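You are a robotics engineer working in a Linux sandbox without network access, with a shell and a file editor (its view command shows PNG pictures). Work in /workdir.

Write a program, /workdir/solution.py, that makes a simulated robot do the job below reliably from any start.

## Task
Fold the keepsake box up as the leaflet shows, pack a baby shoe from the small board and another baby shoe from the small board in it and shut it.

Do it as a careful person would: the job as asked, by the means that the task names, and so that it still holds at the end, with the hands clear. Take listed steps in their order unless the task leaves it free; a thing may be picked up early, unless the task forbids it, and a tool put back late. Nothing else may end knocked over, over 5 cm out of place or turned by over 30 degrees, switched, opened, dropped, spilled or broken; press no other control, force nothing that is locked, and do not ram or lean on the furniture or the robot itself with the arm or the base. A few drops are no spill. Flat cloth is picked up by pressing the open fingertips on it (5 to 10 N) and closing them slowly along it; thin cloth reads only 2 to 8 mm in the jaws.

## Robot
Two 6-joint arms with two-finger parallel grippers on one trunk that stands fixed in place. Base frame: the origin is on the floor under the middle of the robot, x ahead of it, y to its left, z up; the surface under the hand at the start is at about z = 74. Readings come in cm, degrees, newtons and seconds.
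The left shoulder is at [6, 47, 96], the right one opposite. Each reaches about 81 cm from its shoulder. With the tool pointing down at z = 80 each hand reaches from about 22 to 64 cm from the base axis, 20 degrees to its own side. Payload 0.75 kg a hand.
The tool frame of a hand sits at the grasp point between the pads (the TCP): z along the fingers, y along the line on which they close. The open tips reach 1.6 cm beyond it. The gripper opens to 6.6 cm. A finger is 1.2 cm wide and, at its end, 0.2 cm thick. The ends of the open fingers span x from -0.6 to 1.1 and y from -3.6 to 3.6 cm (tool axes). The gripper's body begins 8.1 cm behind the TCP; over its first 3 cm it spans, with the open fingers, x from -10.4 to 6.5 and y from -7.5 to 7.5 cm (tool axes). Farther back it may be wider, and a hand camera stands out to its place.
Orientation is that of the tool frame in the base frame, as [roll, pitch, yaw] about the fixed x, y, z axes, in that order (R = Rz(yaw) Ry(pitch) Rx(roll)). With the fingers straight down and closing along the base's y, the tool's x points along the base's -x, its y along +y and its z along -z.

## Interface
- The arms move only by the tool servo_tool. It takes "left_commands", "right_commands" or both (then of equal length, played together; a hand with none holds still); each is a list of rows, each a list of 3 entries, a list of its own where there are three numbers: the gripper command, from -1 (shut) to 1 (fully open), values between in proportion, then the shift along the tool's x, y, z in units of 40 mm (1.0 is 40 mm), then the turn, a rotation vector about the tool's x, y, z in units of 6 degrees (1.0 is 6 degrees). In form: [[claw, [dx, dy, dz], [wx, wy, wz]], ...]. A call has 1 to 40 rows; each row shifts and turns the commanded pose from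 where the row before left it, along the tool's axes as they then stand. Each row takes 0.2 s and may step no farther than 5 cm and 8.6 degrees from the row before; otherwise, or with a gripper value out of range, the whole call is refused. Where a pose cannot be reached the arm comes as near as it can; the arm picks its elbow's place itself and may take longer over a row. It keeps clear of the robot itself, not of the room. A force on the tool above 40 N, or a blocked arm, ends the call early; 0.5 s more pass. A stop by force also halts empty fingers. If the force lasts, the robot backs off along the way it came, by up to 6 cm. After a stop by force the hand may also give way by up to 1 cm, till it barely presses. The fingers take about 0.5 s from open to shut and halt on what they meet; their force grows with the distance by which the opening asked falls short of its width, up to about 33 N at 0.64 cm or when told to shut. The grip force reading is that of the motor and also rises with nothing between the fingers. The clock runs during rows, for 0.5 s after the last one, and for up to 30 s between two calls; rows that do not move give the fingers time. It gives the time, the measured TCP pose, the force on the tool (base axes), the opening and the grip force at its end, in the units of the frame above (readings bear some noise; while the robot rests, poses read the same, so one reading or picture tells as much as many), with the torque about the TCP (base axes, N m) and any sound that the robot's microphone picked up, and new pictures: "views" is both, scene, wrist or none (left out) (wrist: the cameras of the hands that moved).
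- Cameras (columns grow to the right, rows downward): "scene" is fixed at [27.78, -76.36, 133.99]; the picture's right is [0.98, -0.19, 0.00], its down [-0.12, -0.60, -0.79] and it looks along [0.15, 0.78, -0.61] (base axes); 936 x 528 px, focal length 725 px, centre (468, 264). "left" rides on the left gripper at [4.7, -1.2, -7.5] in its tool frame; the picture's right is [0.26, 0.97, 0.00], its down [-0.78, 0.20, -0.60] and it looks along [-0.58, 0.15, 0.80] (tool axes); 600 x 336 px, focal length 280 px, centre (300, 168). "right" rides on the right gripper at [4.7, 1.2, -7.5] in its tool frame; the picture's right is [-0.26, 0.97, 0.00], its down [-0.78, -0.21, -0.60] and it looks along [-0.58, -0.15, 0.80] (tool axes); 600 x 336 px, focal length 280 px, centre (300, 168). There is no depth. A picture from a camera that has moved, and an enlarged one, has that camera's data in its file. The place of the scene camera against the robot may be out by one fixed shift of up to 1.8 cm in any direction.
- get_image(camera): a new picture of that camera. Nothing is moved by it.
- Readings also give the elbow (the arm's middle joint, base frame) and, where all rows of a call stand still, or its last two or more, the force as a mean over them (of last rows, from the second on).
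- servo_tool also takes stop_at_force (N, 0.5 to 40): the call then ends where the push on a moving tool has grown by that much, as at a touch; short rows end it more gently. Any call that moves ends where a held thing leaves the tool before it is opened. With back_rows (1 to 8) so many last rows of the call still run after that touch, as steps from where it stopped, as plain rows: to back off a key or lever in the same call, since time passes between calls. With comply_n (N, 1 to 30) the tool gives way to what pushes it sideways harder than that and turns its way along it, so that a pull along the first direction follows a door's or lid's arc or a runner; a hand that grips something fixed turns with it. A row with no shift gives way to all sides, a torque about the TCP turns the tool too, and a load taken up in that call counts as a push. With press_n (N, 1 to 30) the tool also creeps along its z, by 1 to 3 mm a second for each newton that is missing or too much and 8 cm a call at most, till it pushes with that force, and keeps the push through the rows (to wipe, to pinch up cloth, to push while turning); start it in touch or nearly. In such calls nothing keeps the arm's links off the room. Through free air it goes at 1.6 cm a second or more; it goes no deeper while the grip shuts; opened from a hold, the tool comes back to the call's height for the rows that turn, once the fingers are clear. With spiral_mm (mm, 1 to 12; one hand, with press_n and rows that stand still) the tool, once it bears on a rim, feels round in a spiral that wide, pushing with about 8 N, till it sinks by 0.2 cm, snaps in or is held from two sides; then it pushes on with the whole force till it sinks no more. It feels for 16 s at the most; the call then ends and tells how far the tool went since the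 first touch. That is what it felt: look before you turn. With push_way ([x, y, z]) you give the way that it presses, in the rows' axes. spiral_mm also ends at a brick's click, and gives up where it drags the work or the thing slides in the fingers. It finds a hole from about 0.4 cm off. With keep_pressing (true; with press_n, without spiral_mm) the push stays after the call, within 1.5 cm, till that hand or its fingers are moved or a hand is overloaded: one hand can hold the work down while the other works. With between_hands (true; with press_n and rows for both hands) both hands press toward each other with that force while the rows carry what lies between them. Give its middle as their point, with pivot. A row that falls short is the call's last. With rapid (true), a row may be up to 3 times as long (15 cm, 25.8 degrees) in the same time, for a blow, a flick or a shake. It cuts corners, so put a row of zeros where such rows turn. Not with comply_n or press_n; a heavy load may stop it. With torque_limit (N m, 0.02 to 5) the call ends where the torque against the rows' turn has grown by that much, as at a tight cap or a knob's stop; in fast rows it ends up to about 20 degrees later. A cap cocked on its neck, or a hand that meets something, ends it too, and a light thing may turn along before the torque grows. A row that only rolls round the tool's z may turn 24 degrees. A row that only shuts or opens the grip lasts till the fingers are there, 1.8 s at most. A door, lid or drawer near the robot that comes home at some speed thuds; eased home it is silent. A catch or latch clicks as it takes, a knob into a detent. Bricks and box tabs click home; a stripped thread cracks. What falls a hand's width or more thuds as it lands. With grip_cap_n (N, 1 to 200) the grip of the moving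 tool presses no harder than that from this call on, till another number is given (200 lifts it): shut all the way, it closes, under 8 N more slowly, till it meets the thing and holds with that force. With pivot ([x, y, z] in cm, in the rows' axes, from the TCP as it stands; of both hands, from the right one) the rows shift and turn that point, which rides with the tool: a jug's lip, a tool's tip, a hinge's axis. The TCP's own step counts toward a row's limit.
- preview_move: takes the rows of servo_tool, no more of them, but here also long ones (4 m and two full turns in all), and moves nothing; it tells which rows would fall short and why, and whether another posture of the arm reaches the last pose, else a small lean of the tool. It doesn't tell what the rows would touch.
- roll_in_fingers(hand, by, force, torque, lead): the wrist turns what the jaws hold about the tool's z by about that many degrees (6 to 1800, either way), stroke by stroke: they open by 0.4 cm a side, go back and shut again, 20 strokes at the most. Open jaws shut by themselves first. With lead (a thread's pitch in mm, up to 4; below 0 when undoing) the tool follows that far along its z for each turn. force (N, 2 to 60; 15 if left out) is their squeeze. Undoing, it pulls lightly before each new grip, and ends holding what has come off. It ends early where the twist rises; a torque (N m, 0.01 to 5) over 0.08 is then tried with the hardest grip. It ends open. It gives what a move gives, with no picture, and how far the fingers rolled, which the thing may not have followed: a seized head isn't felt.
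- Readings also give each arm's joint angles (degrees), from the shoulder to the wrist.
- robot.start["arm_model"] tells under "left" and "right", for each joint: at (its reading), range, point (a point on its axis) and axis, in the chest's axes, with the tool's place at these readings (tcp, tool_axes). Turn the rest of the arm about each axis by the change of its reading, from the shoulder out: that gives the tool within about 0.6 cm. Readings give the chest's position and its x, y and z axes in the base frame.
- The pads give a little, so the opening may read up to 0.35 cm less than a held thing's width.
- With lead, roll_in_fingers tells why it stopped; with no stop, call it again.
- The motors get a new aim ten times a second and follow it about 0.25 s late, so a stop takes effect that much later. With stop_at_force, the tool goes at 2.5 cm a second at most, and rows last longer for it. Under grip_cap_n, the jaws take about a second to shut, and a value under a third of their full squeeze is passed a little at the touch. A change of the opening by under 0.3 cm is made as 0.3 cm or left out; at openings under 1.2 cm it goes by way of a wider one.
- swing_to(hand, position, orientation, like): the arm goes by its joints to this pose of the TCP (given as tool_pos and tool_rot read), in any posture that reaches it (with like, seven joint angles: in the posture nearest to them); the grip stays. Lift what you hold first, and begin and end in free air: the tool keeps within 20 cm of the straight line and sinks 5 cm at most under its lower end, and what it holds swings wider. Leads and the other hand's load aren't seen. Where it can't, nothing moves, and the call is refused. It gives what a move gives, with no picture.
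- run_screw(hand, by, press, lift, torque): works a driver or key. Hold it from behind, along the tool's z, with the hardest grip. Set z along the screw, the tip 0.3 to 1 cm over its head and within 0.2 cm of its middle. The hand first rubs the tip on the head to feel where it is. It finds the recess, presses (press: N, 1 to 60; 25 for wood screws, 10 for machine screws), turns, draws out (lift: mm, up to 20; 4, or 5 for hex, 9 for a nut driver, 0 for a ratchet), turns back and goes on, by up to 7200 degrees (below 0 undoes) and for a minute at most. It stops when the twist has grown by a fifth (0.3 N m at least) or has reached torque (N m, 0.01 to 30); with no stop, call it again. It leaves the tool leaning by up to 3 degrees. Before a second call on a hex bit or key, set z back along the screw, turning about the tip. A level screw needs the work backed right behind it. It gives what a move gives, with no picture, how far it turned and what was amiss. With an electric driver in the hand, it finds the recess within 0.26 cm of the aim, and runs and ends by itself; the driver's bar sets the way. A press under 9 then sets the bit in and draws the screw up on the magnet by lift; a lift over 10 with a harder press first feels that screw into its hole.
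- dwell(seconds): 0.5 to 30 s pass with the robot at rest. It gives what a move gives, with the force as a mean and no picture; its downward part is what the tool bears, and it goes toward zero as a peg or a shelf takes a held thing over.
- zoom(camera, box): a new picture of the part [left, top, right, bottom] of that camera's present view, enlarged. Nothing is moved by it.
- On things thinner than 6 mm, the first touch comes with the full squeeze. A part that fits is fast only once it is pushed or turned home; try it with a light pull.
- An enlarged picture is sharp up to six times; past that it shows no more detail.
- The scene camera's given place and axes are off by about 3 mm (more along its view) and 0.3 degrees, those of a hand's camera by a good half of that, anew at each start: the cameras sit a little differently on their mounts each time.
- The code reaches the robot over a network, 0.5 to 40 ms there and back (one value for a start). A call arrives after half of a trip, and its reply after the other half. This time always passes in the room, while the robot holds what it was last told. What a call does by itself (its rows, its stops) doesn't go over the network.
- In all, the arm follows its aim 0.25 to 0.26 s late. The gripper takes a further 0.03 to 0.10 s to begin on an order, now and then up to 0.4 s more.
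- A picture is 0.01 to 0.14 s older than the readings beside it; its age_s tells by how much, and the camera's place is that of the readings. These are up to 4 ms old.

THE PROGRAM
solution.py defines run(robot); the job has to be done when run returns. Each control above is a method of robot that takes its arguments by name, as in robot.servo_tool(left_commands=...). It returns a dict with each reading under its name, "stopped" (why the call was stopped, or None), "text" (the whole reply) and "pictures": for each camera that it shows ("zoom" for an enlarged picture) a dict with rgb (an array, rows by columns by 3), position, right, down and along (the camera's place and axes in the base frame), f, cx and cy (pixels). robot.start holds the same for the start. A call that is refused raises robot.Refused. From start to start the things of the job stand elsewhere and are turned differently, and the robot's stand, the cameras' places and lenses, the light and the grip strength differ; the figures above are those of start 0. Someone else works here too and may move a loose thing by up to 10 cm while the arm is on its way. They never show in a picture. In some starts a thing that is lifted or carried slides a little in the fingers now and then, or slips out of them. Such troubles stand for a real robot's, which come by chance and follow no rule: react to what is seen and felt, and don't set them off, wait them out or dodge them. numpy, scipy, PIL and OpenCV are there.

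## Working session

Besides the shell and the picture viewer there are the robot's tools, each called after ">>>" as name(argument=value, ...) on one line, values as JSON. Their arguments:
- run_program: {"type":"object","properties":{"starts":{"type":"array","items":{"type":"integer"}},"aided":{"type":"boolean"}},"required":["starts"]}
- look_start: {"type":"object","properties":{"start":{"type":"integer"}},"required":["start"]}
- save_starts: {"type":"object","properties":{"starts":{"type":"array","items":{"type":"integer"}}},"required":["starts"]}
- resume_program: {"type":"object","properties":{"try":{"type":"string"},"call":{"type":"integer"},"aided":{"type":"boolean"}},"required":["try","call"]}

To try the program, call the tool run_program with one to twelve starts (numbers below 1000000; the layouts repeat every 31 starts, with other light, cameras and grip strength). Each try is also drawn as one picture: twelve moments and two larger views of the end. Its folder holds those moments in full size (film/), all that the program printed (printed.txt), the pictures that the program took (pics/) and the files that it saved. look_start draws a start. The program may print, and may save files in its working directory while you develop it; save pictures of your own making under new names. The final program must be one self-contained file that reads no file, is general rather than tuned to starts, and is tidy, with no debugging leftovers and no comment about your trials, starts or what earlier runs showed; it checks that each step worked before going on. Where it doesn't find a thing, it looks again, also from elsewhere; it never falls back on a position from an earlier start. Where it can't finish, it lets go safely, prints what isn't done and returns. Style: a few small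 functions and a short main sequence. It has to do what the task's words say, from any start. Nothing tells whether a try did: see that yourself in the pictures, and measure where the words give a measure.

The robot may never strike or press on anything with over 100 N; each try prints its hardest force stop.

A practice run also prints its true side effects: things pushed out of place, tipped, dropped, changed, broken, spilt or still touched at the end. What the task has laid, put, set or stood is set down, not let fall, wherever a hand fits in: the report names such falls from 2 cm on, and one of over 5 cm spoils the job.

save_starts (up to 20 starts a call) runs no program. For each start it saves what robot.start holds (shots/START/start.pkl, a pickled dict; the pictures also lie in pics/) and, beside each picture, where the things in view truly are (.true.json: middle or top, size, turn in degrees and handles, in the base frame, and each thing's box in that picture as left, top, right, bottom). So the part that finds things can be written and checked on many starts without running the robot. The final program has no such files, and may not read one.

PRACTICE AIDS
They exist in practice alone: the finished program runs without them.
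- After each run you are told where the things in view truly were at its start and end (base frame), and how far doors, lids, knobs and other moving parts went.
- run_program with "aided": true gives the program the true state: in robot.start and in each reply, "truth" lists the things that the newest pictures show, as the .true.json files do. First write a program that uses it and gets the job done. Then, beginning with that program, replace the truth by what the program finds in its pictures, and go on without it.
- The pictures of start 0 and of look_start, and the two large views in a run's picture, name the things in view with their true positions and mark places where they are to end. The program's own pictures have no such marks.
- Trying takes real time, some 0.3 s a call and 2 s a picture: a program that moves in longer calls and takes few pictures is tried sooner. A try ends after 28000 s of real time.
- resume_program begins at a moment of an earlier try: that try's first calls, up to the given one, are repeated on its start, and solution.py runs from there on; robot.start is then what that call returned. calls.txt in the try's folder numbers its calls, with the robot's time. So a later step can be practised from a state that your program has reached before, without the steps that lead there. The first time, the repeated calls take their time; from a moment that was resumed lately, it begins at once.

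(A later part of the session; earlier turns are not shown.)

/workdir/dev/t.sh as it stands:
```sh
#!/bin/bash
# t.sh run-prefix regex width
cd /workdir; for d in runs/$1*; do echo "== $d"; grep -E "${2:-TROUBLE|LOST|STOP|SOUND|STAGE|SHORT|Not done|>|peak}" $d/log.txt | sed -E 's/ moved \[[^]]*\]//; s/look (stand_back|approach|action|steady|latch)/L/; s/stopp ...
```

>>> run_program(starts=[1,2,3,9,22,30], aided=true)

```text
start 1: the program crashed; ended at 1290 s after 752 calls; force stops 0; side effects: keepsake lid is still touched; picture: runs/068_start1/film.png
truly, at the start (base frame, cm): keepsake box middle [43.9, -6.7, 74.1], turned 173.0 degrees; baby shoe middle [44.6, 27.0, 76.2], turned 78.0 degrees; keepsake box inside top [43.9, -6.9, 74.3], turned 173.0 degrees; baby shoe middle [58.1, 23.3, 76.2], turned 73.0 degrees; keepsake box right side middle [33.1, -5.3, 74.1], turned to -0.0 degrees (shut 90.0, open 0.0); keepsake box right back ear middle [31.8, -16.0, 74.1], turned to 0.0 degrees (shut 90.0, open 0.0); keepsake box right front ear middle [34.5, 5.4, 74.1], turned to -0.0 degrees (shut 90.0, open 0.0); keepsake box back wall middle [42.6, -17.5, 74.1], turned to -0.0 degrees (shut 90.0, open 0.0); keepsake box front wall middle [45.3, 4.2, 74.1], turned to -0.0 degrees (shut 90.0, open 0.0); keepsake box wall top middle [45.7, 7.2, 74.1], turned to -0.0 degrees (shut 90.0, open 0.0); keepsake box inner wall middle [46.1, 10.2, 74.1], turned to -0.0 degrees (shut 90.0, open 0.0); keepsake box left side middle [54.8, -8.1, 74.1], turned to -0.0 degrees (shut 90.0, open 0.0); keepsake box right lid wing middle [31.5, -26.9, 74.1], turned to 0.0 degrees (shut 90.0, open 0.0); small board middle [51.3, 25.1, 74.2], turned 75.0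 degrees; keepsake box lid middle [41.2, -27.8, 74.1], turned to 0.0 degrees (shut 90.0, open 0.0); keepsake box left back ear middle [53.4, -18.7, 74.1], turned to 0.0 degrees (shut 90.0, open 0.0)
truly, at the end (base frame, cm): keepsake box middle [36.0, 3.3, 74.1], turned -180.0 degrees; baby shoe middle [34.0, 1.8, 76.1], turned 71.0 degrees; keepsake box inside top [36.0, 3.1, 74.3], turned -180.0 degrees; baby shoe middle [35.8, 6.1, 76.1], turned 80.0 degrees; keepsake box lid middle [36.1, -8.6, 82.5], turned to 93.7 degrees (shut 90.0, open 0.0); keepsake box lid flap middle [36.1, -4.8, 90.9], turned to 52.8 degrees (shut 90.0, open 0.0); keepsake box back wall middle [36.1, -7.6, 74.6], turned to 9.0 degrees (shut 90.0, open 0.0); keepsake box right lid wing middle [28.5, -6.5, 82.3], turned to 93.0 degrees (shut 90.0, open 0.0); keepsake box right back ear middle [30.8, -4.2, 76.9], turned to 96.4 degrees (shut 90.0, open 0.0); keepsake box left lid wing middle [43.5, -6.5, 82.3], turned to 97.8 degrees (shut 90.0, open 0.0); keepsake box left back ear middle [41.3, -4.2, 77.0], turned to 95.5 degrees (shut 90.0, open 0.0); keepsake box right side middle [27.8, 3.3, 76.9], turned to 89.3 degrees (shut 90.0, open 0.0); keepsake box left side middle [44.2, 3.3, 76.9], turned to 88.8 degrees (shut 90.0, open 0.0); keepsake box inner wall middle [36.0, 10.8, 77.0], turned to 98.0 degrees (shut 90.0, open 0.0); keepsake box wall top middle [36.0, 11.1, 79.7], turned to 81.2 degrees (shut 90.0, open 0.0); keepsake box front wall middle [36.0, 11.5, 76.9], turned to 89.5 degrees (shut 90.0, open 0.0)
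truly, parts that move: keepsake box right side turns from 90 (shut) to 0 (open) degrees: -0 at the start, -0 to 151.1 on the way, 89.3 at the end; keepsake box right back ear turns from 90 (shut) to 0 (open) degrees: 0 at the start, -46.4 to 161.4 on the way, 96.4 at the end; keepsake box right front ear turns from 90 (shut) to 0 (open) degrees: -0 at the start, -46.4 to 147.7 on the way, 89.6 at the end; keepsake box back wall turns from 90 (shut) to 0 (open) degrees: -0 at the start, -1.7 to 13.7 on the way, 9 at the end; keepsake box front wall turns from 90 (shut) to 0 (open) degrees: -0 at the start, -1.6 to 90.5 on the way, 89.5 at the end; keepsake box wall top turns from 90 (shut) to 0 (open) degrees: -0 at the start, -0.2 to 97.9 on the way, 81.2 at the end; keepsake box inner wall turns from 90 (shut) to 0 (open) degrees: -0 at the start, -0 to 108.9 on the way, 98 at the end; keepsake box left side turns from 90 (shut) to 0 (open) degrees: -0 at the start, -0 to 155.5 on the way, 88.8 at the end
id']]))
solution.py:1259: RuntimeWarning: invalid value encountered in multiply
  right.to(pose((after - before) * UP) @ G, rows=3).go()
solution.py:1259: RuntimeWarning: invalid value encountered in matmul
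  right.to(pose((after - before) * UP) @ G, rows=3).go()
  r = _umath_linalg.det(a, signature=signature)
Traceback (most recent call last):
  File "solution.py", line 1383, in run
    shut_lid(rig, box)
    ~~~~~~~~^^^^^^^^^^
  File "solution.py", line 1315, in shut_lid
    insist(rig, box, tuck, lambda: flap_is_in(rig, box), 'the flap is not tucked in')
    ~~~~~~^^^^^^^^^^^^^^^^^^^^^^^^^^^^^^^^^^^^^^^^^^^^^^^^^^^^^^^^^^^^^^^^^^^^^^^^^^^
  File "solution.py", line 794, in insist
    action(count)
    ~~~~~~^^^^^^^
  File "solution.py", line 1311, in tuck
    tuck_flap(box, left, right, 3 * count)
    ~~~~~~~~~^^^^^^^^^^^^^^^^^^^^^^^^^^^^^
  File "solution.py", line 1259, in tuck_flap
    right.to(pose((after - before) * UP) @ G, rows=3).go()
    ~~~~~~~~^^^^^^^^^^^^^^^^^^^^^^^^^^^^^^^^^^^^^^^^^
  File "solution.py", line 180, in to
    distance, angle = gap(A, G)
                      ~~~^^^^^^
  File "solution.py", line 77, in gap
    return np.linalg.norm(B[:3, 3] - A[:3, 3]), np.linalg.norm(rotvec(A[:3, :3].T @ B[:3, :3]))
                                                               ~~~~~~^^^^^^^^^^^^^^^^^^^^^^^^^
  File "solution.py", line 34, in rotvec
    return Rotation.from_matrix(R).as_rotvec(degrees=True)
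           ~~~~~~~~~~~~~~~~~~~~^^^
  File "scipy/spatial/transform/_rotation.pyx", line 1159, in scipy.spatial.transform._rotation.Rotation.from_matrix
numpy.linalg.LinAlgError: SVD did not converge

start 2: the program crashed; ended at 1402 s after 828 calls; force stops 1, the hardest at 40 N; side effects: keepsake lid is still touched; picture: runs/068_start2/film.png
truly, at the start (base frame, cm): keepsake box middle [45.6, -9.7, 74.1], turned -147.0 degrees; baby shoe middle [41.2, 37.3, 76.2], turned 158.0 degrees; keepsake box inside top [45.7, -9.9, 74.3], turned -147.0 degrees; baby shoe middle [36.5, 24.1, 76.2], turned 163.0 degrees; small board middle [38.9, 30.7, 74.2], turned 160.0 degrees; keepsake box right front ear middle [30.6, -6.7, 74.1], turned to -0.0 degrees (shut 90.0, open 0.0); keepsake box right side middle [36.5, -15.7, 74.1], turned to -0.0 degrees (shut 90.0, open 0.0); keepsake box front wall middle [39.7, -0.6, 74.1], turned to -0.0 degrees (shut 90.0, open 0.0); keepsake box wall top middle [38.0, 2.0, 74.1], turned to -0.0 degrees (shut 90.0, open 0.0); keepsake box inner wall middle [36.3, 4.6, 74.1], turned to 0.0 degrees (shut 90.0, open 0.0); keepsake box right back ear middle [42.4, -24.7, 74.1], turned to 0.0 degrees (shut 90.0, open 0.0); keepsake box back wall middle [51.6, -18.9, 74.1], turned to -0.0 degrees (shut 90.0, open 0.0); keepsake box left front ear middle [48.9, 5.2, 74.1], turned to -0.0 degrees (shut 90.0, open 0.0); keepsake box left side middle [54.8, -3.8, 74.1], turned to -0.0 degrees (shut 90.0, open 0.0); keepsake box left back ear middle [60.6, -12.8, 74.1], turned to 0.0 degrees (shut 90.0, open 0.0); keepsake box leaflet middle [76.3, 13.4, 87.3], turned -91.0 degrees
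truly, at the end (base frame, cm): keepsake box middle [36.8, 4.4, 74.1], turned 179.0 degrees; baby shoe middle [36.2, 2.6, 76.1], turned 84.0 degrees; keepsake box inside top [36.8, 4.2, 74.3], turned 179.0 degrees; baby shoe middle [36.0, 7.1, 76.1], turned 87.0 degrees; keepsake box lid middle [36.6, -8.0, 82.7], turned to 89.2 degrees (shut 90.0, open 0.0); keepsake box lid flap middle [36.6, -4.8, 91.4], turned to 50.1 degrees (shut 90.0, open 0.0); keepsake box back wall middle [36.6, -6.5, 74.6], turned to 10.0 degrees (shut 90.0, open 0.0); keepsake box right lid wing middle [29.0, -5.7, 82.7], turned to 92.3 degrees (shut 90.0, open 0.0); keepsake box right back ear middle [31.4, -3.0, 76.9], turned to 97.5 degrees (shut 90.0, open 0.0); keepsake box left lid wing middle [44.0, -5.9, 82.7], turned to 99.2 degrees (shut 90.0, open 0.0); keepsake box left back ear middle [41.9, -3.3, 77.0], turned to 94.5 degrees (shut 90.0, open 0.0); keepsake box right side middle [28.6, 4.5, 76.9], turned to 89.8 degrees (shut 90.0, open 0.0); keepsake box left side middle [45.0, 4.3, 76.9], turned to 88.9 degrees (shut 90.0, open 0.0); keepsake box wall top middle [36.9, 12.2, 79.7], turned to 83.4 degrees (shut 90.0, open 0.0); keepsake box inner wall middle [36.9, 11.9, 77.0], turned to 95.8 degrees (shut 90.0, open 0.0); keepsake box front wall middle [36.9, 12.6, 76.9], turned to 89.5 degrees (shut 90.0, open 0.0)
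truly, parts that move: keepsake box right front ear turns from 90 (shut) to 0 (open) degrees: -0 at the start, -57.7 to 149 on the way, 89.6 at the end; keepsake box right side turns from 90 (shut) to 0 (open) degrees: -0 at the start, -0 to 155 on the way, 89.8 at the end; keepsake box front wall turns from 90 (shut) to 0 (open) degrees: -0 at the start, -2 to 90.6 on the way, 89.5 at the end; keepsake box wall top turns from 90 (shut) to 0 (open) degrees: -0 at the start, -0.2 to 97.9 on the way, 83.4 at the end; keepsake box inner wall turns from 90 (shut) to 0 (open) degrees: 0 at the start, 0 to 109.8 on the way, 95.8 at the end; keepsake box right back ear turns from 90 (shut) to 0 (open) degrees: 0 at the start, -57.6 to 160.9 on the way, 97.5 at the end; keepsake box back wall turns from 90 (shut) to 0 (open) degrees: -0 at the start, -1.6 to 15.8 on the way, 10 at the end; keepsake box left front ear turns from 90 (shut) to 0 (open) degrees: -0 at the start, -68.4 to 143 on the way, 89.6 at the end
id']]))
solution.py:1259: RuntimeWarning: invalid value encountered in multiply
  right.to(pose((after - before) * UP) @ G, rows=3).go()
solution.py:1259: RuntimeWarning: invalid value encountered in matmul
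  right.to(pose((after - before) * UP) @ G, rows=3).go()
  r = _umath_linalg.det(a, signature=signature)
Traceback (most recent call last):
  File "solution.py", line 1383, in run
    shut_lid(rig, box)
    ~~~~~~~~^^^^^^^^^^
  File "solution.py", line 1315, in shut_lid
    insist(rig, box, tuck, lambda: flap_is_in(rig, box), 'the flap is not tucked in')
    ~~~~~~^^^^^^^^^^^^^^^^^^^^^^^^^^^^^^^^^^^^^^^^^^^^^^^^^^^^^^^^^^^^^^^^^^^^^^^^^^^
  File "solution.py", line 794, in insist
    action(count)
    ~~~~~~^^^^^^^
  File "solution.py", line 1311, in tuck
    tuck_flap(box, left, right, 3 * count)
    ~~~~~~~~~^^^^^^^^^^^^^^^^^^^^^^^^^^^^^
  File "solution.py", line 1259, in tuck_flap
    right.to(pose((after - before) * UP) @ G, rows=3).go()
    ~~~~~~~~^^^^^^^^^^^^^^^^^^^^^^^^^^^^^^^^^^^^^^^^^
  File "solution.py", line 180, in to
    distance, angle = gap(A, G)
                      ~~~^^^^^^
  File "solution.py", line 77, in gap
    return np.linalg.norm(B[:3, 3] - A[:3, 3]), np.linalg.norm(rotvec(A[:3, :3].T @ B[:3, :3]))
                                                               ~~~~~~^^^^^^^^^^^^^^^^^^^^^^^^^
  File "solution.py", line 34, in rotvec
    return Rotation.from_matrix(R).as_rotvec(degrees=True)
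           ~~~~~~~~~~~~~~~~~~~~^^^
  File "scipy/spatial/transform/_rotation.pyx", line 1159, in scipy.spatial.transform._rotation.Rotation.from_matrix
numpy.linalg.LinAlgError: SVD did not converge

start 3: the program crashed; ended at 1237 s after 722 calls; force stops 1, the hardest at 40 N; side effects: keepsake lid is still touched; picture: runs/068_start3/film.png
truly, at the start (base frame, cm): keepsake box middle [32.7, 6.4, 74.1], turned -179.0 degrees; baby shoe middle [50.8, 30.1, 76.2], turned 80.0 degrees; keepsake box inside top [32.7, 6.2, 74.3], turned -179.0 degrees; baby shoe middle [36.9, 32.0, 76.2], turned 85.0 degrees; keepsake box back wall middle [32.9, -4.5, 74.1], turned to -0.0 degrees (shut 90.0, open 0.0); keepsake box left back ear middle [43.8, -4.2, 74.1], turned to 0.0 degrees (shut 90.0, open 0.0); keepsake box left side middle [43.7, 6.6, 74.1], turned to -0.0 degrees (shut 90.0, open 0.0); keepsake box right back ear middle [22.0, -4.5, 74.1], turned to 0.0 degrees (shut 90.0, open 0.0); keepsake box lid middle [33.1, -14.9, 74.1], turned to 0.0 degrees (shut 90.0, open 0.0); keepsake box right side middle [21.8, 6.2, 74.1], turned to -0.0 degrees (shut 90.0, open 0.0); keepsake box left lid wing middle [43.0, -15.1, 74.1], turned to 0.0 degrees (shut 90.0, open 0.0); keepsake box right lid wing middle [23.3, -15.4, 74.1], turned to 0.0 degrees (shut 90.0, open 0.0); keepsake box front wall middle [32.6, 17.3, 74.1], turned to -0.0 degrees (shut 90.0, open 0.0); small board middle [43.8, 31.0, 74.2], turned 82.0 degrees; keepsake box left front ear middle [43.5, 17.4, 74.1], turned to -0.0 degrees (shut 90.0, open 0.0); keepsake box wall top middle [32.5, 20.4, 74.1], turned to -0.0 degrees (shut 90.0, open 0.0)
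truly, at the end (base frame, cm): keepsake box middle [36.6, 3.6, 74.1], turned 178.0 degrees; baby shoe middle [36.3, 1.8, 76.1], turned 87.0 degrees; keepsake box inside top [36.6, 3.4, 74.3], turned 178.0 degrees; baby shoe middle [35.8, 6.1, 76.1], turned 83.0 degrees; keepsake box lid middle [36.3, -8.4, 82.6], turned to 92.8 degrees (shut 90.0, open 0.0); keepsake box lid flap middle [36.3, -4.7, 91.1], turned to 48.8 degrees (shut 90.0, open 0.0); keepsake box back wall middle [36.3, -7.3, 74.6], turned to 9.7 degrees (shut 90.0, open 0.0); keepsake box right lid wing middle [28.7, -6.0, 82.4], turned to 91.3 degrees (shut 90.0, open 0.0); keepsake box right back ear middle [31.1, -3.8, 76.9], turned to 96.8 degrees (shut 90.0, open 0.0); keepsake box left lid wing middle [43.7, -6.4, 82.4], turned to 97.6 degrees (shut 90.0, open 0.0); keepsake box left back ear middle [41.6, -4.2, 77.0], turned to 94.1 degrees (shut 90.0, open 0.0); keepsake box right side middle [28.4, 3.8, 76.9], turned to 89.3 degrees (shut 90.0, open 0.0); keepsake box left side middle [44.8, 3.4, 76.9], turned to 88.8 degrees (shut 90.0, open 0.0); keepsake box inner wall middle [36.8, 11.0, 77.0], turned to 97.6 degrees (shut 90.0, open 0.0); keepsake box wall top middle [36.8, 11.4, 79.7], turned to 81.6 degrees (shut 90.0, open 0.0); keepsake box front wall middle [36.8, 11.7, 76.9], turned to 89.5 degrees (shut 90.0, open 0.0)
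truly, parts that move: keepsake box back wall turns from 90 (shut) to 0 (open) degrees: -0 at the start, -1.7 to 15.9 on the way, 9.7 at the end; keepsake box left back ear turns from 90 (shut) to 0 (open) degrees: 0 at the start, -51.7 to 157.8 on the way, 94.1 at the end; keepsake box left side turns from 90 (shut) to 0 (open) degrees: -0 at the start, -0 to 153 on the way, 88.8 at the end; keepsake box right back ear turns from 90 (shut) to 0 (open) degrees: 0 at the start, -49.7 to 162.5 on the way, 96.8 at the end; keepsake box lid turns from 90 (shut) to 0 (open) degrees: 0 at the start, -0.2 to 129.7 on the way, 92.8 at the end; keepsake box right side turns from 90 (shut) to 0 (open) degrees: -0 at the start, -0 to 152.8 on the way, 89.3 at the end; keepsake box left lid wing turns from 90 (shut) to 0 (open) degrees: 0 at the start, 0 to 165.6 on the way, 97.6 at the end; keepsake box right lid wing turns from 90 (shut) to 0 (open) degrees: 0 at the start, 0 to 159.6 on the way, 91.3 at the end
id']]))
solution.py:1259: RuntimeWarning: invalid value encountered in multiply
  right.to(pose((after - before) * UP) @ G, rows=3).go()
solution.py:1259: RuntimeWarning: invalid value encountered in matmul
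  right.to(pose((after - before) * UP) @ G, rows=3).go()
  r = _umath_linalg.det(a, signature=signature)
Traceback (most recent call last):
  File "solution.py", line 1383, in run
    shut_lid(rig, box)
    ~~~~~~~~^^^^^^^^^^
  File "solution.py", line 1315, in shut_lid
    insist(rig, box, tuck, lambda: flap_is_in(rig, box), 'the flap is not tucked in')
    ~~~~~~^^^^^^^^^^^^^^^^^^^^^^^^^^^^^^^^^^^^^^^^^^^^^^^^^^^^^^^^^^^^^^^^^^^^^^^^^^^
  File "solution.py", line 794, in insist
    action(count)
    ~~~~~~^^^^^^^
  File "solution.py", line 1311, in tuck
    tuck_flap(box, left, right, 3 * count)
    ~~~~~~~~~^^^^^^^^^^^^^^^^^^^^^^^^^^^^^
  File "solution.py", line 1259, in tuck_flap
    right.to(pose((after - before) * UP) @ G, rows=3).go()
    ~~~~~~~~^^^^^^^^^^^^^^^^^^^^^^^^^^^^^^^^^^^^^^^^^
  File "solution.py", line 180, in to
    distance, angle = gap(A, G)
                      ~~~^^^^^^
  File "solution.py", line 77, in gap
    return np.linalg.norm(B[:3, 3] - A[:3, 3]), np.linalg.norm(rotvec(A[:3, :3].T @ B[:3, :3]))
                                                               ~~~~~~^^^^^^^^^^^^^^^^^^^^^^^^^
  File "solution.py", line 34, in rotvec
    return Rotation.from_matrix(R).as_rotvec(degrees=True)
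           ~~~~~~~~~~~~~~~~~~~~^^^
  File "scipy/spatial/transform/_rotation.pyx", line 1159, in scipy.spatial.transform._rotation.Rotation.from_matrix
numpy.linalg.LinAlgError: SVD did not converge

start 9: the program ran to its end; ended at 926 s after 529 calls; force stops 1, the hardest at 40 N; side effects: none; picture: runs/068_start9/film.png
truly, at the start (base frame, cm): keepsake box middle [48.5, -1.2, 74.1], turned -177.0 degrees; baby shoe middle [60.1, 29.0, 76.2], turned -77.0 degrees; keepsake box inside top [48.5, -1.3, 74.3], turned -177.0 degrees; baby shoe middle [46.3, 26.6, 76.2], turned -82.0 degrees; keepsake box inner wall middle [47.5, 15.9, 74.1], turned to -0.0 degrees (shut 90.0, open 0.0); keepsake box right side middle [37.6, -1.8, 74.1], turned to -0.0 degrees (shut 90.0, open 0.0); keepsake box right front ear middle [37.0, 8.9, 74.1], turned to -0.0 degrees (shut 90.0, open 0.0); keepsake box wall top middle [47.7, 12.8, 74.1], turned to -0.0 degrees (shut 90.0, open 0.0); small board middle [53.2, 27.8, 74.2], turned -80.0 degrees; keepsake box front wall middle [47.8, 9.7, 74.1], turned to -0.0 degrees (shut 90.0, open 0.0); keepsake box right back ear middle [38.2, -12.5, 74.1], turned to 0.0 degrees (shut 90.0, open 0.0); keepsake box back wall middle [49.1, -12.1, 74.1], turned to -0.0 degrees (shut 90.0, open 0.0); keepsake box left front ear middle [58.7, 10.2, 74.1], turned to -0.0 degrees (shut 90.0, open 0.0); keepsake box right lid wing middle [39.9, -23.4, 74.1], turned to 0.0 degrees (shut 90.0, open 0.0); keepsake box lid middle [49.7, -22.5, 74.1], turned to 0.0 degrees (shut 90.0, open 0.0); keepsake box left side middle [59.4, -0.5, 74.1], turned to -0.0 degrees (shut 90.0, open 0.0)
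truly, at the end (base frame, cm): keepsake box middle [36.1, -9.3, 74.2], turned -180.0 degrees; baby shoe middle [60.1, 29.0, 76.2], turned -77.0 degrees; keepsake box inside top [36.1, -9.5, 74.3], turned -180.0 degrees; baby shoe middle [46.3, 26.6, 76.2], turned -82.0 degrees; keepsake box inner wall middle [36.1, 0.7, 81.0], turned to 57.2 degrees (shut 90.0, open 0.0); keepsake box wall top middle [36.0, 2.4, 78.7], turned to 25.2 degrees (shut 90.0, open 0.0); keepsake box lid flap middle [36.2, -40.6, 74.2], turned to 0.2 degrees (shut 90.0, open 0.0); keepsake box lid middle [36.2, -30.7, 74.1], turned to 0.0 degrees (shut 90.0, open 0.0); keepsake box right lid wing middle [26.3, -31.0, 74.2], turned to 0.1 degrees (shut 90.0, open 0.0); keepsake box front wall middle [36.1, 0.6, 76.3], turned to 50.4 degrees (shut 90.0, open 0.0); keepsake box right front ear middle [30.7, -1.3, 77.1], turned to 84.8 degrees (shut 90.0, open 0.0); keepsake box left front ear middle [41.4, -1.2, 77.0], turned to 85.2 degrees (shut 90.0, open 0.0); keepsake box left lid wing middle [46.0, -30.9, 74.2], turned to 1.2 degrees (shut 90.0, open 0.0); keepsake box right back ear middle [30.7, -17.3, 77.1], turned to 88.1 degrees (shut 90.0, open 0.0); keepsake box back wall middle [36.1, -20.3, 74.2], turned to -0.0 degrees (shut 90.0, open 0.0); keepsake box left back ear middle [41.6, -17.9, 77.0], turned to 74.1 degrees (shut 90.0, open 0.0)
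truly, parts that move: keepsake box inner wall turns from 90 (shut) to 0 (open) degrees: -0 at the start, -0 to 121.4 on the way, 57.2 at the end; keepsake box right side turns from 90 (shut) to 0 (open) degrees: -0 at the start, -0 to 158.7 on the way, 86.4 at the end; keepsake box right front ear turns from 90 (shut) to 0 (open) degrees: -0 at the start, -70 to 150.5 on the way, 84.8 at the end; keepsake box wall top turns from 90 (shut) to 0 (open) degrees: -0 at the start, -0.2 to 96.9 on the way, 25.2 at the end; keepsake box front wall turns from 90 (shut) to 0 (open) degrees: -0 at the start, -0.5 to 90.7 on the way, 50.4 at the end; keepsake box right back ear turns from 90 (shut) to 0 (open) degrees: 0 at the start, -70 to 154.3 on the way, 88.1 at the end; keepsake box back wall turns from 90 (shut) to 0 (open) degrees: -0 at the start, -1.7 to 10.8 on the way, -0 at the end; keepsake box left front ear turns from 90 (shut) to 0 (open) degrees: -0 at the start, -63.8 to 140.9 on the way, 85.2 at the end

start 22: the program ran to its end; ended at 1166 s after 634 calls; force stops 0; side effects: none; picture: runs/068_start22/film.png
truly, at the start (base frame, cm): keepsake box middle [44.9, 0.4, 74.1], turned 171.0 degrees; baby shoe middle [43.8, 26.3, 76.2], turned 77.0 degrees; keepsake box inside top [44.9, 0.2, 74.3], turned 171.0 degrees; baby shoe middle [57.3, 22.4, 76.2], turned 72.0 degrees; keepsake box right front ear middle [35.8, 12.7, 74.1], turned to -0.0 degrees (shut 90.0, open 0.0); keepsake box inner wall middle [47.6, 17.2, 74.1], turned to 0.0 degrees (shut 90.0, open 0.0); keepsake box wall top middle [47.1, 14.2, 74.1], turned to -0.0 degrees (shut 90.0, open 0.0); small board middle [50.5, 24.3, 74.2], turned 74.0 degrees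; keepsake box right back ear middle [32.4, -8.5, 74.1], turned to 0.0 degrees (shut 90.0, open 0.0); keepsake box front wall middle [46.6, 11.1, 74.1], turned to -0.0 degrees (shut 90.0, open 0.0); keepsake box right side middle [34.1, 2.1, 74.1], turned to -0.0 degrees (shut 90.0, open 0.0); keepsake box back wall middle [43.2, -10.4, 74.1], turned to -0.0 degrees (shut 90.0, open 0.0); keepsake box right lid wing middle [31.8, -19.5, 74.1], turned to 0.0 degrees (shut 90.0, open 0.0); keepsake box left front ear middle [57.4, 9.3, 74.1], turned to -0.0 degrees (shut 90.0, open 0.0); keepsake box lid middle [41.5, -20.7, 74.1], turned to 0.0 degrees (shut 90.0, open 0.0); keepsake box left back ear middle [54.0, -12.0, 74.1], turned to 0.0 degrees (shut 90.0, open 0.0)
truly, at the end (base frame, cm): keepsake box middle [31.7, 6.5, 74.2], turned -158.0 degrees; baby shoe middle [43.8, 26.3, 76.2], turned 77.0 degrees; keepsake box inside top [31.7, 6.4, 74.3], turned -158.0 degrees; baby shoe middle [57.3, 22.4, 76.2], turned 72.0 degrees; keepsake box wall top middle [28.7, 13.8, 79.7], turned to 81.4 degrees (shut 90.0, open 0.0); keepsake box front wall middle [28.6, 14.1, 76.9], turned to 89.6 degrees (shut 90.0, open 0.0); keepsake box inner wall middle [28.8, 13.5, 77.0], turned to 97.8 degrees (shut 90.0, open 0.0); keepsake box right lid wing middle [30.7, -17.2, 74.2], turned to 0.5 degrees (shut 90.0, open 0.0); keepsake box lid flap middle [43.4, -22.4, 74.2], turned to 0.6 degrees (shut 90.0, open 0.0); keepsake box left side middle [39.2, 9.6, 76.9], turned to 89.9 degrees (shut 90.0, open 0.0); keepsake box lid middle [39.7, -13.2, 74.1], turned to 0.0 degrees (shut 90.0, open 0.0); small board middle [50.5, 24.3, 74.2], turned 74.0 degrees; keepsake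 box left lid wing middle [46.7, -10.7, 76.3], turned to 98.1 degrees (shut 90.0, open 0.0); keepsake box right back ear middle [29.8, -2.7, 76.9], turned to 90.0 degrees (shut 90.0, open 0.0); keepsake box right side middle [24.1, 3.5, 76.9], turned to 89.7 degrees (shut 90.0, open 0.0); keepsake box back wall middle [35.8, -3.6, 74.2], turned to -0.0 degrees (shut 90.0, open 0.0)
truly, parts that move: keepsake box right front ear turns from 90 (shut) to 0 (open) degrees: -0 at the start, -45.3 to 151.9 on the way, 89.6 at the end; keepsake box inner wall turns from 90 (shut) to 0 (open) degrees: 0 at the start, 0 to 109 on the way, 97.8 at the end; keepsake box wall top turns from 90 (shut) to 0 (open) degrees: -0 at the start, -0.1 to 98.2 on the way, 81.4 at the end; keepsake box right back ear turns from 90 (shut) to 0 (open) degrees: 0 at the start, -45.2 to 153.6 on the way, 90 at the end; keepsake box front wall turns from 90 (shut) to 0 (open) degrees: -0 at the start, -0.2 to 90.6 on the way, 89.6 at the end; keepsake box right side turns from 90 (shut) to 0 (open) degrees: -0 at the start, -0 to 150.7 on the way, 89.7 at the end; keepsake box back wall turns from 90 (shut) to 0 (open) degrees: -0 at the start, -1.7 to 0.4 on the way, -0 at the end; keepsake box right lid wing turns from 90 (shut) to 0 (open) degrees: 0 at the start, 0 to 4.5 on the way, 0.5 at the end

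start 30: the program ran to its end; ended at 1066 s after 594 calls; force stops 0; side effects: none; picture: runs/068_start30/film.png
truly, at the start (base frame, cm): keepsake box middle [34.2, -1.2, 74.1], turned 143.0 degrees; baby shoe middle [32.8, 28.3, 76.2], turned -93.0 degrees; keepsake box inside top [34.1, -1.4, 74.3], turned 143.0 degrees; baby shoe middle [46.8, 28.1, 76.2], turned -88.0 degrees; small board middle [39.8, 28.3, 74.2], turned -91.0 degrees; keepsake box back wall middle [27.6, -10.0, 74.1], turned to -0.0 degrees (shut 90.0, open 0.0); keepsake box right side middle [25.4, 5.3, 74.1], turned to -0.0 degrees (shut 90.0, open 0.0); keepsake box right back ear middle [19.0, -3.3, 74.1], turned to 0.0 degrees (shut 90.0, open 0.0); keepsake box right front ear middle [31.9, 13.9, 74.1], turned to -0.0 degrees (shut 90.0, open 0.0); keepsake box left side middle [42.9, -7.8, 74.1], turned to -0.0 degrees (shut 90.0, open 0.0); keepsake box front wall middle [40.7, 7.5, 74.1], turned to -0.0 degrees (shut 90.0, open 0.0); keepsake box inner wall middle [44.4, 12.4, 74.1], turned to -0.0 degrees (shut 90.0, open 0.0); keepsake box left back ear middle [36.4, -16.4, 74.1], turned to 0.0 degrees (shut 90.0, open 0.0); keepsake box lid middle [21.4, -18.3, 74.1], turned to -0.0 degrees (shut 90.0, open 0.0); keepsake box wall top middle [42.6, 10.0, 74.1], turned to -0.0 degrees (shut 90.0, open 0.0); keepsake box left front ear middle [49.3, 0.8, 74.1], turned to -0.0 degrees (shut 90.0, open 0.0)
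truly, at the end (base frame, cm): keepsake box middle [30.9, 8.2, 74.2], turned -156.0 degrees; baby shoe middle [32.8, 28.3, 76.2], turned -93.0 degrees; keepsake box inside top [31.0, 8.0, 74.3], turned -156.0 degrees; baby shoe middle [46.8, 28.1, 76.2], turned -88.0 degrees; keepsake box wall top middle [27.7, 15.4, 79.7], turned to 80.6 degrees (shut 90.0, open 0.0); keepsake box front wall middle [27.6, 15.7, 76.9], turned to 89.6 degrees (shut 90.0, open 0.0); keepsake box inner wall middle [27.9, 15.0, 77.0], turned to 98.5 degrees (shut 90.0, open 0.0); small board middle [39.8, 28.3, 74.2], turned -91.0 degrees; keepsake box right lid wing middle [30.8, -15.6, 74.2], turned to 0.2 degrees (shut 90.0, open 0.0); keepsake box lid flap middle [43.7, -20.3, 74.2], turned to 0.5 degrees (shut 90.0, open 0.0); keepsake box left side middle [38.4, 11.5, 76.9], turned to 89.9 degrees (shut 90.0, open 0.0); keepsake box lid middle [39.6, -11.3, 74.1], turned to 0.0 degrees (shut 90.0, open 0.0); keepsake box right side middle [23.5, 4.9, 76.9], turned to 89.6 degrees (shut 90.0, open 0.0); keepsake box left lid wing middle [46.5, -8.6, 76.3], turned to 99.2 degrees (shut 90.0, open 0.0); keepsake box right back ear middle [29.4, -1.1, 76.9], turned to 88.7 degrees (shut 90.0, open 0.0); keepsake box back wall middle [35.4, -1.8, 74.2], turned to -0.0 degrees (shut 90.0, open 0.0)
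truly, parts that move: keepsake box back wall turns from 90 (shut) to 0 (open) degrees: -0 at the start, -1.7 to 0.5 on the way, -0 at the end; keepsake box right side turns from 90 (shut) to 0 (open) degrees: -0 at the start, -0 to 153.1 on the way, 89.6 at the end; keepsake box right back ear turns from 90 (shut) to 0 (open) degrees: 0 at the start, -50.8 to 151.5 on the way, 88.7 at the end; keepsake box right front ear turns from 90 (shut) to 0 (open) degrees: -0 at the start, -50.9 to 150.9 on the way, 89.6 at the end; keepsake box left side turns from 90 (shut) to 0 (open) degrees: -0 at the start, -0 to 156.2 on the way, 89.9 at the end; keepsake box front wall turns from 90 (shut) to 0 (open) degrees: -0 at the start, -1.4 to 90.6 on the way, 89.6 at the end; keepsake box inner wall turns from 90 (shut) to 0 (open) degrees: -0 at the start, -0 to 109.8 on the way, 98.5 at the end; keepsake box left back ear turns from 90 (shut) to 0 (open) degrees: 0 at the start, -62.9 to 150.9 on the way, 88.2 at the end
```

```bash
cd /workdir; dev/t.sh 068 'TROUBLE|LOST|STOP|STAGE|SHORT|Not done' 200
```

```text
== runs/068_start1
#180 STAGE sides
#285 STAGE ears
STOP 372  2 (left hand): the held thing left the tool; the commanded pose is now the measured one
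STOP 373  2 (left hand): the held thing left the tool; the commanded pose is now the measured one
STOP 374  2 (left hand): the held thing left the tool; the commanded pose is now the measured one
#388 STAGE front
#585 STAGE edges
#649 STAGE shoes
SHORT 650 right hand out of reach, approached as far as the arm can: row 26 (row 26: the arm would meet the other arm; short by 1.1 cm and 5.0 degrees)
SHORT 654 right hand out of reach, approached as far as the arm can: row 1 (row 1: the arm would meet the other arm; short by 1.5 cm and 3.0 degrees)
SHORT 655 right hand out of reach, approached as far as the arm can: row 1 (row 1: the arm would meet the other arm; short by 1.8 cm and 4.0 degrees)
SHORT 657 right hand out of reach, approached as far as the arm can: row 1 (row 1: the arm would meet the other arm; short by 2.6 cm and 1.0 degrees)
SHORT 658 right hand out of reach, approached as far as the arm can: row 1 (row 1: the arm would meet the other arm; short by 0.3 cm and 2.0 degrees)
SHORT 662 right hand out of reach, approached as far as the arm can: row 1 (row 1: the arm would meet the other arm; short by 2.0 cm and 5.0 degrees)
SHORT 666 right hand out of reach, approached as far as the arm can: row 1 (row 1: the arm would meet the other arm; short by 1.4 cm and 3.0 degrees)
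SHORT 667 right hand out of reach, approached as far as the arm can: row 1 (row 1: the arm would meet the other arm; short by 2.1 cm and 4.0 degrees)
SHORT 669 right hand out of reach, approached as far as the arm can: row 1 (row 1: the arm would meet the other arm; short by 2.3 cm and 1.0 degrees)
SHORT 670 right hand out of reach, approached as far as the arm can: row 1 (row 1: the arm would meet the other arm; short by 0.6 cm and 3.0 degrees)
SHORT 674 right hand out of reach, approached as far as the arm can: row 1 (row 1: the arm would meet the other arm; short by 2.2 cm and 6.0 degrees)
#677 TROUBLE the box is not to be seen
    raise LinAlgError("SVD did not converge")
numpy.linalg.LinAlgError: SVD did not converge
== runs/068_start2
#207 STAGE sides
#311 STAGE ears
STOP 398  2 (left hand): the held thing left the tool; the commanded pose is now the measured one
#414 STAGE front
#611 STAGE edges
#714 STAGE shoes
SHORT 715 right hand out of reach, approached as far as the arm can: row 25 (row 25: the arm would meet the other arm; short by 0.4 cm and 2.0 degrees)
SHORT 719 right hand out of reach, approached as far as the arm can: row 1 (row 1: the arm would meet the other arm; short by 1.3 cm and 3.0 degrees)
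SHORT 720 right hand out of reach, approached as far as the arm can: row 1 (row 1: the arm would meet the other arm; short by 1.6 cm and 4.0 degrees)
SHORT 722 right hand out of reach, approached as far as the arm can: row 5 (row 5: the arm would meet the other arm; short by 0.8 cm and 0.0 degrees)
SHORT 723 right hand out of reach, approached as far as the arm can: row 1 (row 1: the arm would meet the other arm; short by 0.5 cm and 3.0 degrees)
SHORT 727 right hand out of reach, approached as far as the arm can: row 3 (row 3: the arm would meet the other arm; short by 1.2 cm and 4.0 degrees)
SHORT 731 right hand out of reach, approached as far as the arm can: row 1 (row 1: the arm would meet the other arm; short by 1.4 cm and 2.0 degrees)
SHORT 732 right hand out of reach, approached as far as the arm can: row 1 (row 1: the arm would meet the other arm; short by 2.0 cm and 2.0 degrees)
STOP 734  4 (right hand): the force on the tool passed its limit at 40 N (the readings are from after the stop) (hand on the other arm); the comm
#734 TROUBLE a move was stopped:  4 (right hand): the force on the tool passed its limit at 40 N (the readings are from after the stop) (hand on the other arm); the commanded pose is now the measured 
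    raise LinAlgError("SVD did not converge")
numpy.linalg.LinAlgError: SVD did not converge
== runs/068_start22
#144 LOST 1.1 7 24 1 ahead2.29 g1.49 [-8.   3.4  1.3] F[-2.1  2.6  1. ] w6.58  [40.6, -8.5, -12.0]
#144 TROUBLE the finger slipped off the near wall
#216 STAGE sides
#309 STAGE ears
STOP 397  1 (left hand): the held thing left the tool; the commanded pose is now the measured one
#411 STAGE front
#503 LOST 1.1 4 14 11 ahead1.35 g0.87 [ -7.8 -23.2   1.2] F[ 1.2  1.6 -1.8] w6.58  [32.5, 5.4, 21.0]
#503 TROUBLE the finger slipped off the near wing
#534 LOST 1.4 4 24 11 ahead1.31 g0.83 [ -7.9 -23.3   1.2] F[0.8 0.9 0.9] w6.6  [32.7, 5.3, 21.0]
#534 TROUBLE the finger slipped off the near wing
#553 LOST 1.2 4 19 11 ahead1.53 g1.12 [ -7.5 -23.    1.3] F[ 1.3  1.2 -0.3] w6.6  [32.0, 6.6, 21.0]
#553 TROUBLE the finger slipped off the near wing
#584 LOST 1.4 4 24 11 ahead1.28 g1.10 [ -7.6 -23.3   1. ] F[0.6 0.5 0.4] w6.6  [32.7, 5.4, 21.0]
#584 TROUBLE the finger slipped off the near wing
#625 LOST 1.4 12 14 11 ahead1.21 g1.16 [ -7.7 -23.2   1.7] F[ 1.8  2.6 -2.4] w6.56  [32.4, 5.3, 22.0]
#625 TROUBLE the finger slipped off the near wing
#634 Not done: the near wing is not up
== runs/068_start3
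#170 STAGE sides
#263 STAGE ears
STOP 350  2 (left hand): the held thing left the tool; the commanded pose is now the measured one
#363 STAGE front
#560 STAGE edges
#627 STAGE shoes
SHORT 628 right hand out of reach, approached as far as the arm can: row 24 (row 24: the arm would meet the other arm; short by 0.5 cm and 3.0 degrees)
SHORT 632 right hand out of reach, approached as far as the arm can: row 1 (row 1: the arm would meet the other arm; short by 1.4 cm and 4.0 degrees)
SHORT 633 right hand out of reach, approached as far as the arm can: row 1 (row 1: the arm would meet the other arm; short by 1.6 cm and 5.0 degrees)
SHORT 635 right hand out of reach, approached as far as the arm can: row 4 (row 4: the arm would meet the other arm; short by 0.6 cm and 0.0 degrees)
SHORT 636 right hand out of reach, approached as far as the arm can: row 1 (row 1: the arm would meet the other arm; short by 0.9 cm and 4.0 degrees)
SHORT 640 right hand out of reach, approached as far as the arm can: row 4 (row 4: the arm would meet the other arm; short by 1.2 cm and 5.0 degrees)
SHORT 644 right hand out of reach, approached as far as the arm can: row 1 (row 1: the arm would meet the other arm; short by 1.5 cm and 2.0 degrees)
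SHORT 645 right hand out of reach, approached as far as the arm can: row 1 (row 1: the arm would meet the other arm; short by 1.9 cm and 2.0 degrees)
STOP 647  4 (right hand): the force on the tool passed its limit at 40 N (the readings are from after the stop) (hand on the other arm); the comm
#647 TROUBLE a move was stopped:  4 (right hand): the force on the tool passed its limit at 40 N (the readings are from after the stop) (hand on the other arm); the commanded pose is now the measured 
    raise LinAlgError("SVD did not converge")
numpy.linalg.LinAlgError: SVD did not converge
== runs/068_start30
#185 STAGE sides
#279 STAGE ears
STOP 366  2 (left hand): the held thing left the tool; the commanded pose is now the measured one
#380 STAGE front
#473 LOST 1.2 4 19 11 ahead1.51 g1.02 [ -7.6 -23.2   1.3] F[1.3 0.4 0.9] w6.56  [32.3, 5.9, 22.0]
#473 TROUBLE the finger slipped off the near wing
#504 LOST 1.4 4 24 11 ahead1.35 g1.06 [ -7.6 -23.2   1.2] F[0.4 1.3 1.1] w6.56  [32.4, 5.7, 23.0]
#504 TROUBLE the finger slipped off the near wing
#524 LOST 1.4 4 24 11 ahead1.44 g1.10 [ -7.6 -23.    1.2] F[0.  0.9 0.1] w6.56  [31.7, 6.9, 23.0]
#524 TROUBLE the finger slipped off the near wing
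#555 LOST 1.4 4 24 11 ahead1.33 g1.08 [ -7.6 -23.3   1.2] F[0.4 0.6 0.9] w6.56  [32.4, 5.7, 23.0]
#555 TROUBLE the finger slipped off the near wing
#585 LOST 1.4 12 14 11 ahead1.49 g1.68 [ -7.  -23.1   1.9] F[ 0.8  2.4 -2. ] w6.56  [31.8, 7.0, 24.0]
#585 TROUBLE the finger slipped off the near wing
#594 Not done: the near wing is not up
== runs/068_start9
#181 STAGE sides
#286 STAGE ears
STOP 373  2 (left hand): the held thing left the tool; the commanded pose is now the measured one
STOP 376  1 (left hand): the held thing left the tool; the commanded pose is now the measured one
STOP 407  2 (left hand): the force on the tool passed its limit at 40 N (the readings are from after the stop); the commanded pose is now the mea
#407 TROUBLE a move was stopped:  2 (left hand): the force on the tool passed its limit at 40 N (the readings are from after the stop); the commanded pose is now the measured one
STOP 425  3 (left hand): the held thing left the tool; the commanded pose is now the measured one
STOP 465  2 (left hand): the held thing left the tool; the commanded pose is now the measured one
STOP 467  2 (left hand): the held thing left the tool; the commanded pose is now the measured one
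STOP 479  4 (left hand): the held thing left the tool; the commanded pose is now the measured one
STOP 499  1 (left hand): the held thing left the tool; the commanded pose is now the measured one
STOP 500  3 (left hand): the held thing left the tool; the commanded pose is now the measured one
STOP 502  2 (left hand): the held thing left the tool; the commanded pose is now the measured one
#529 Not done: the front wall is not locked
```

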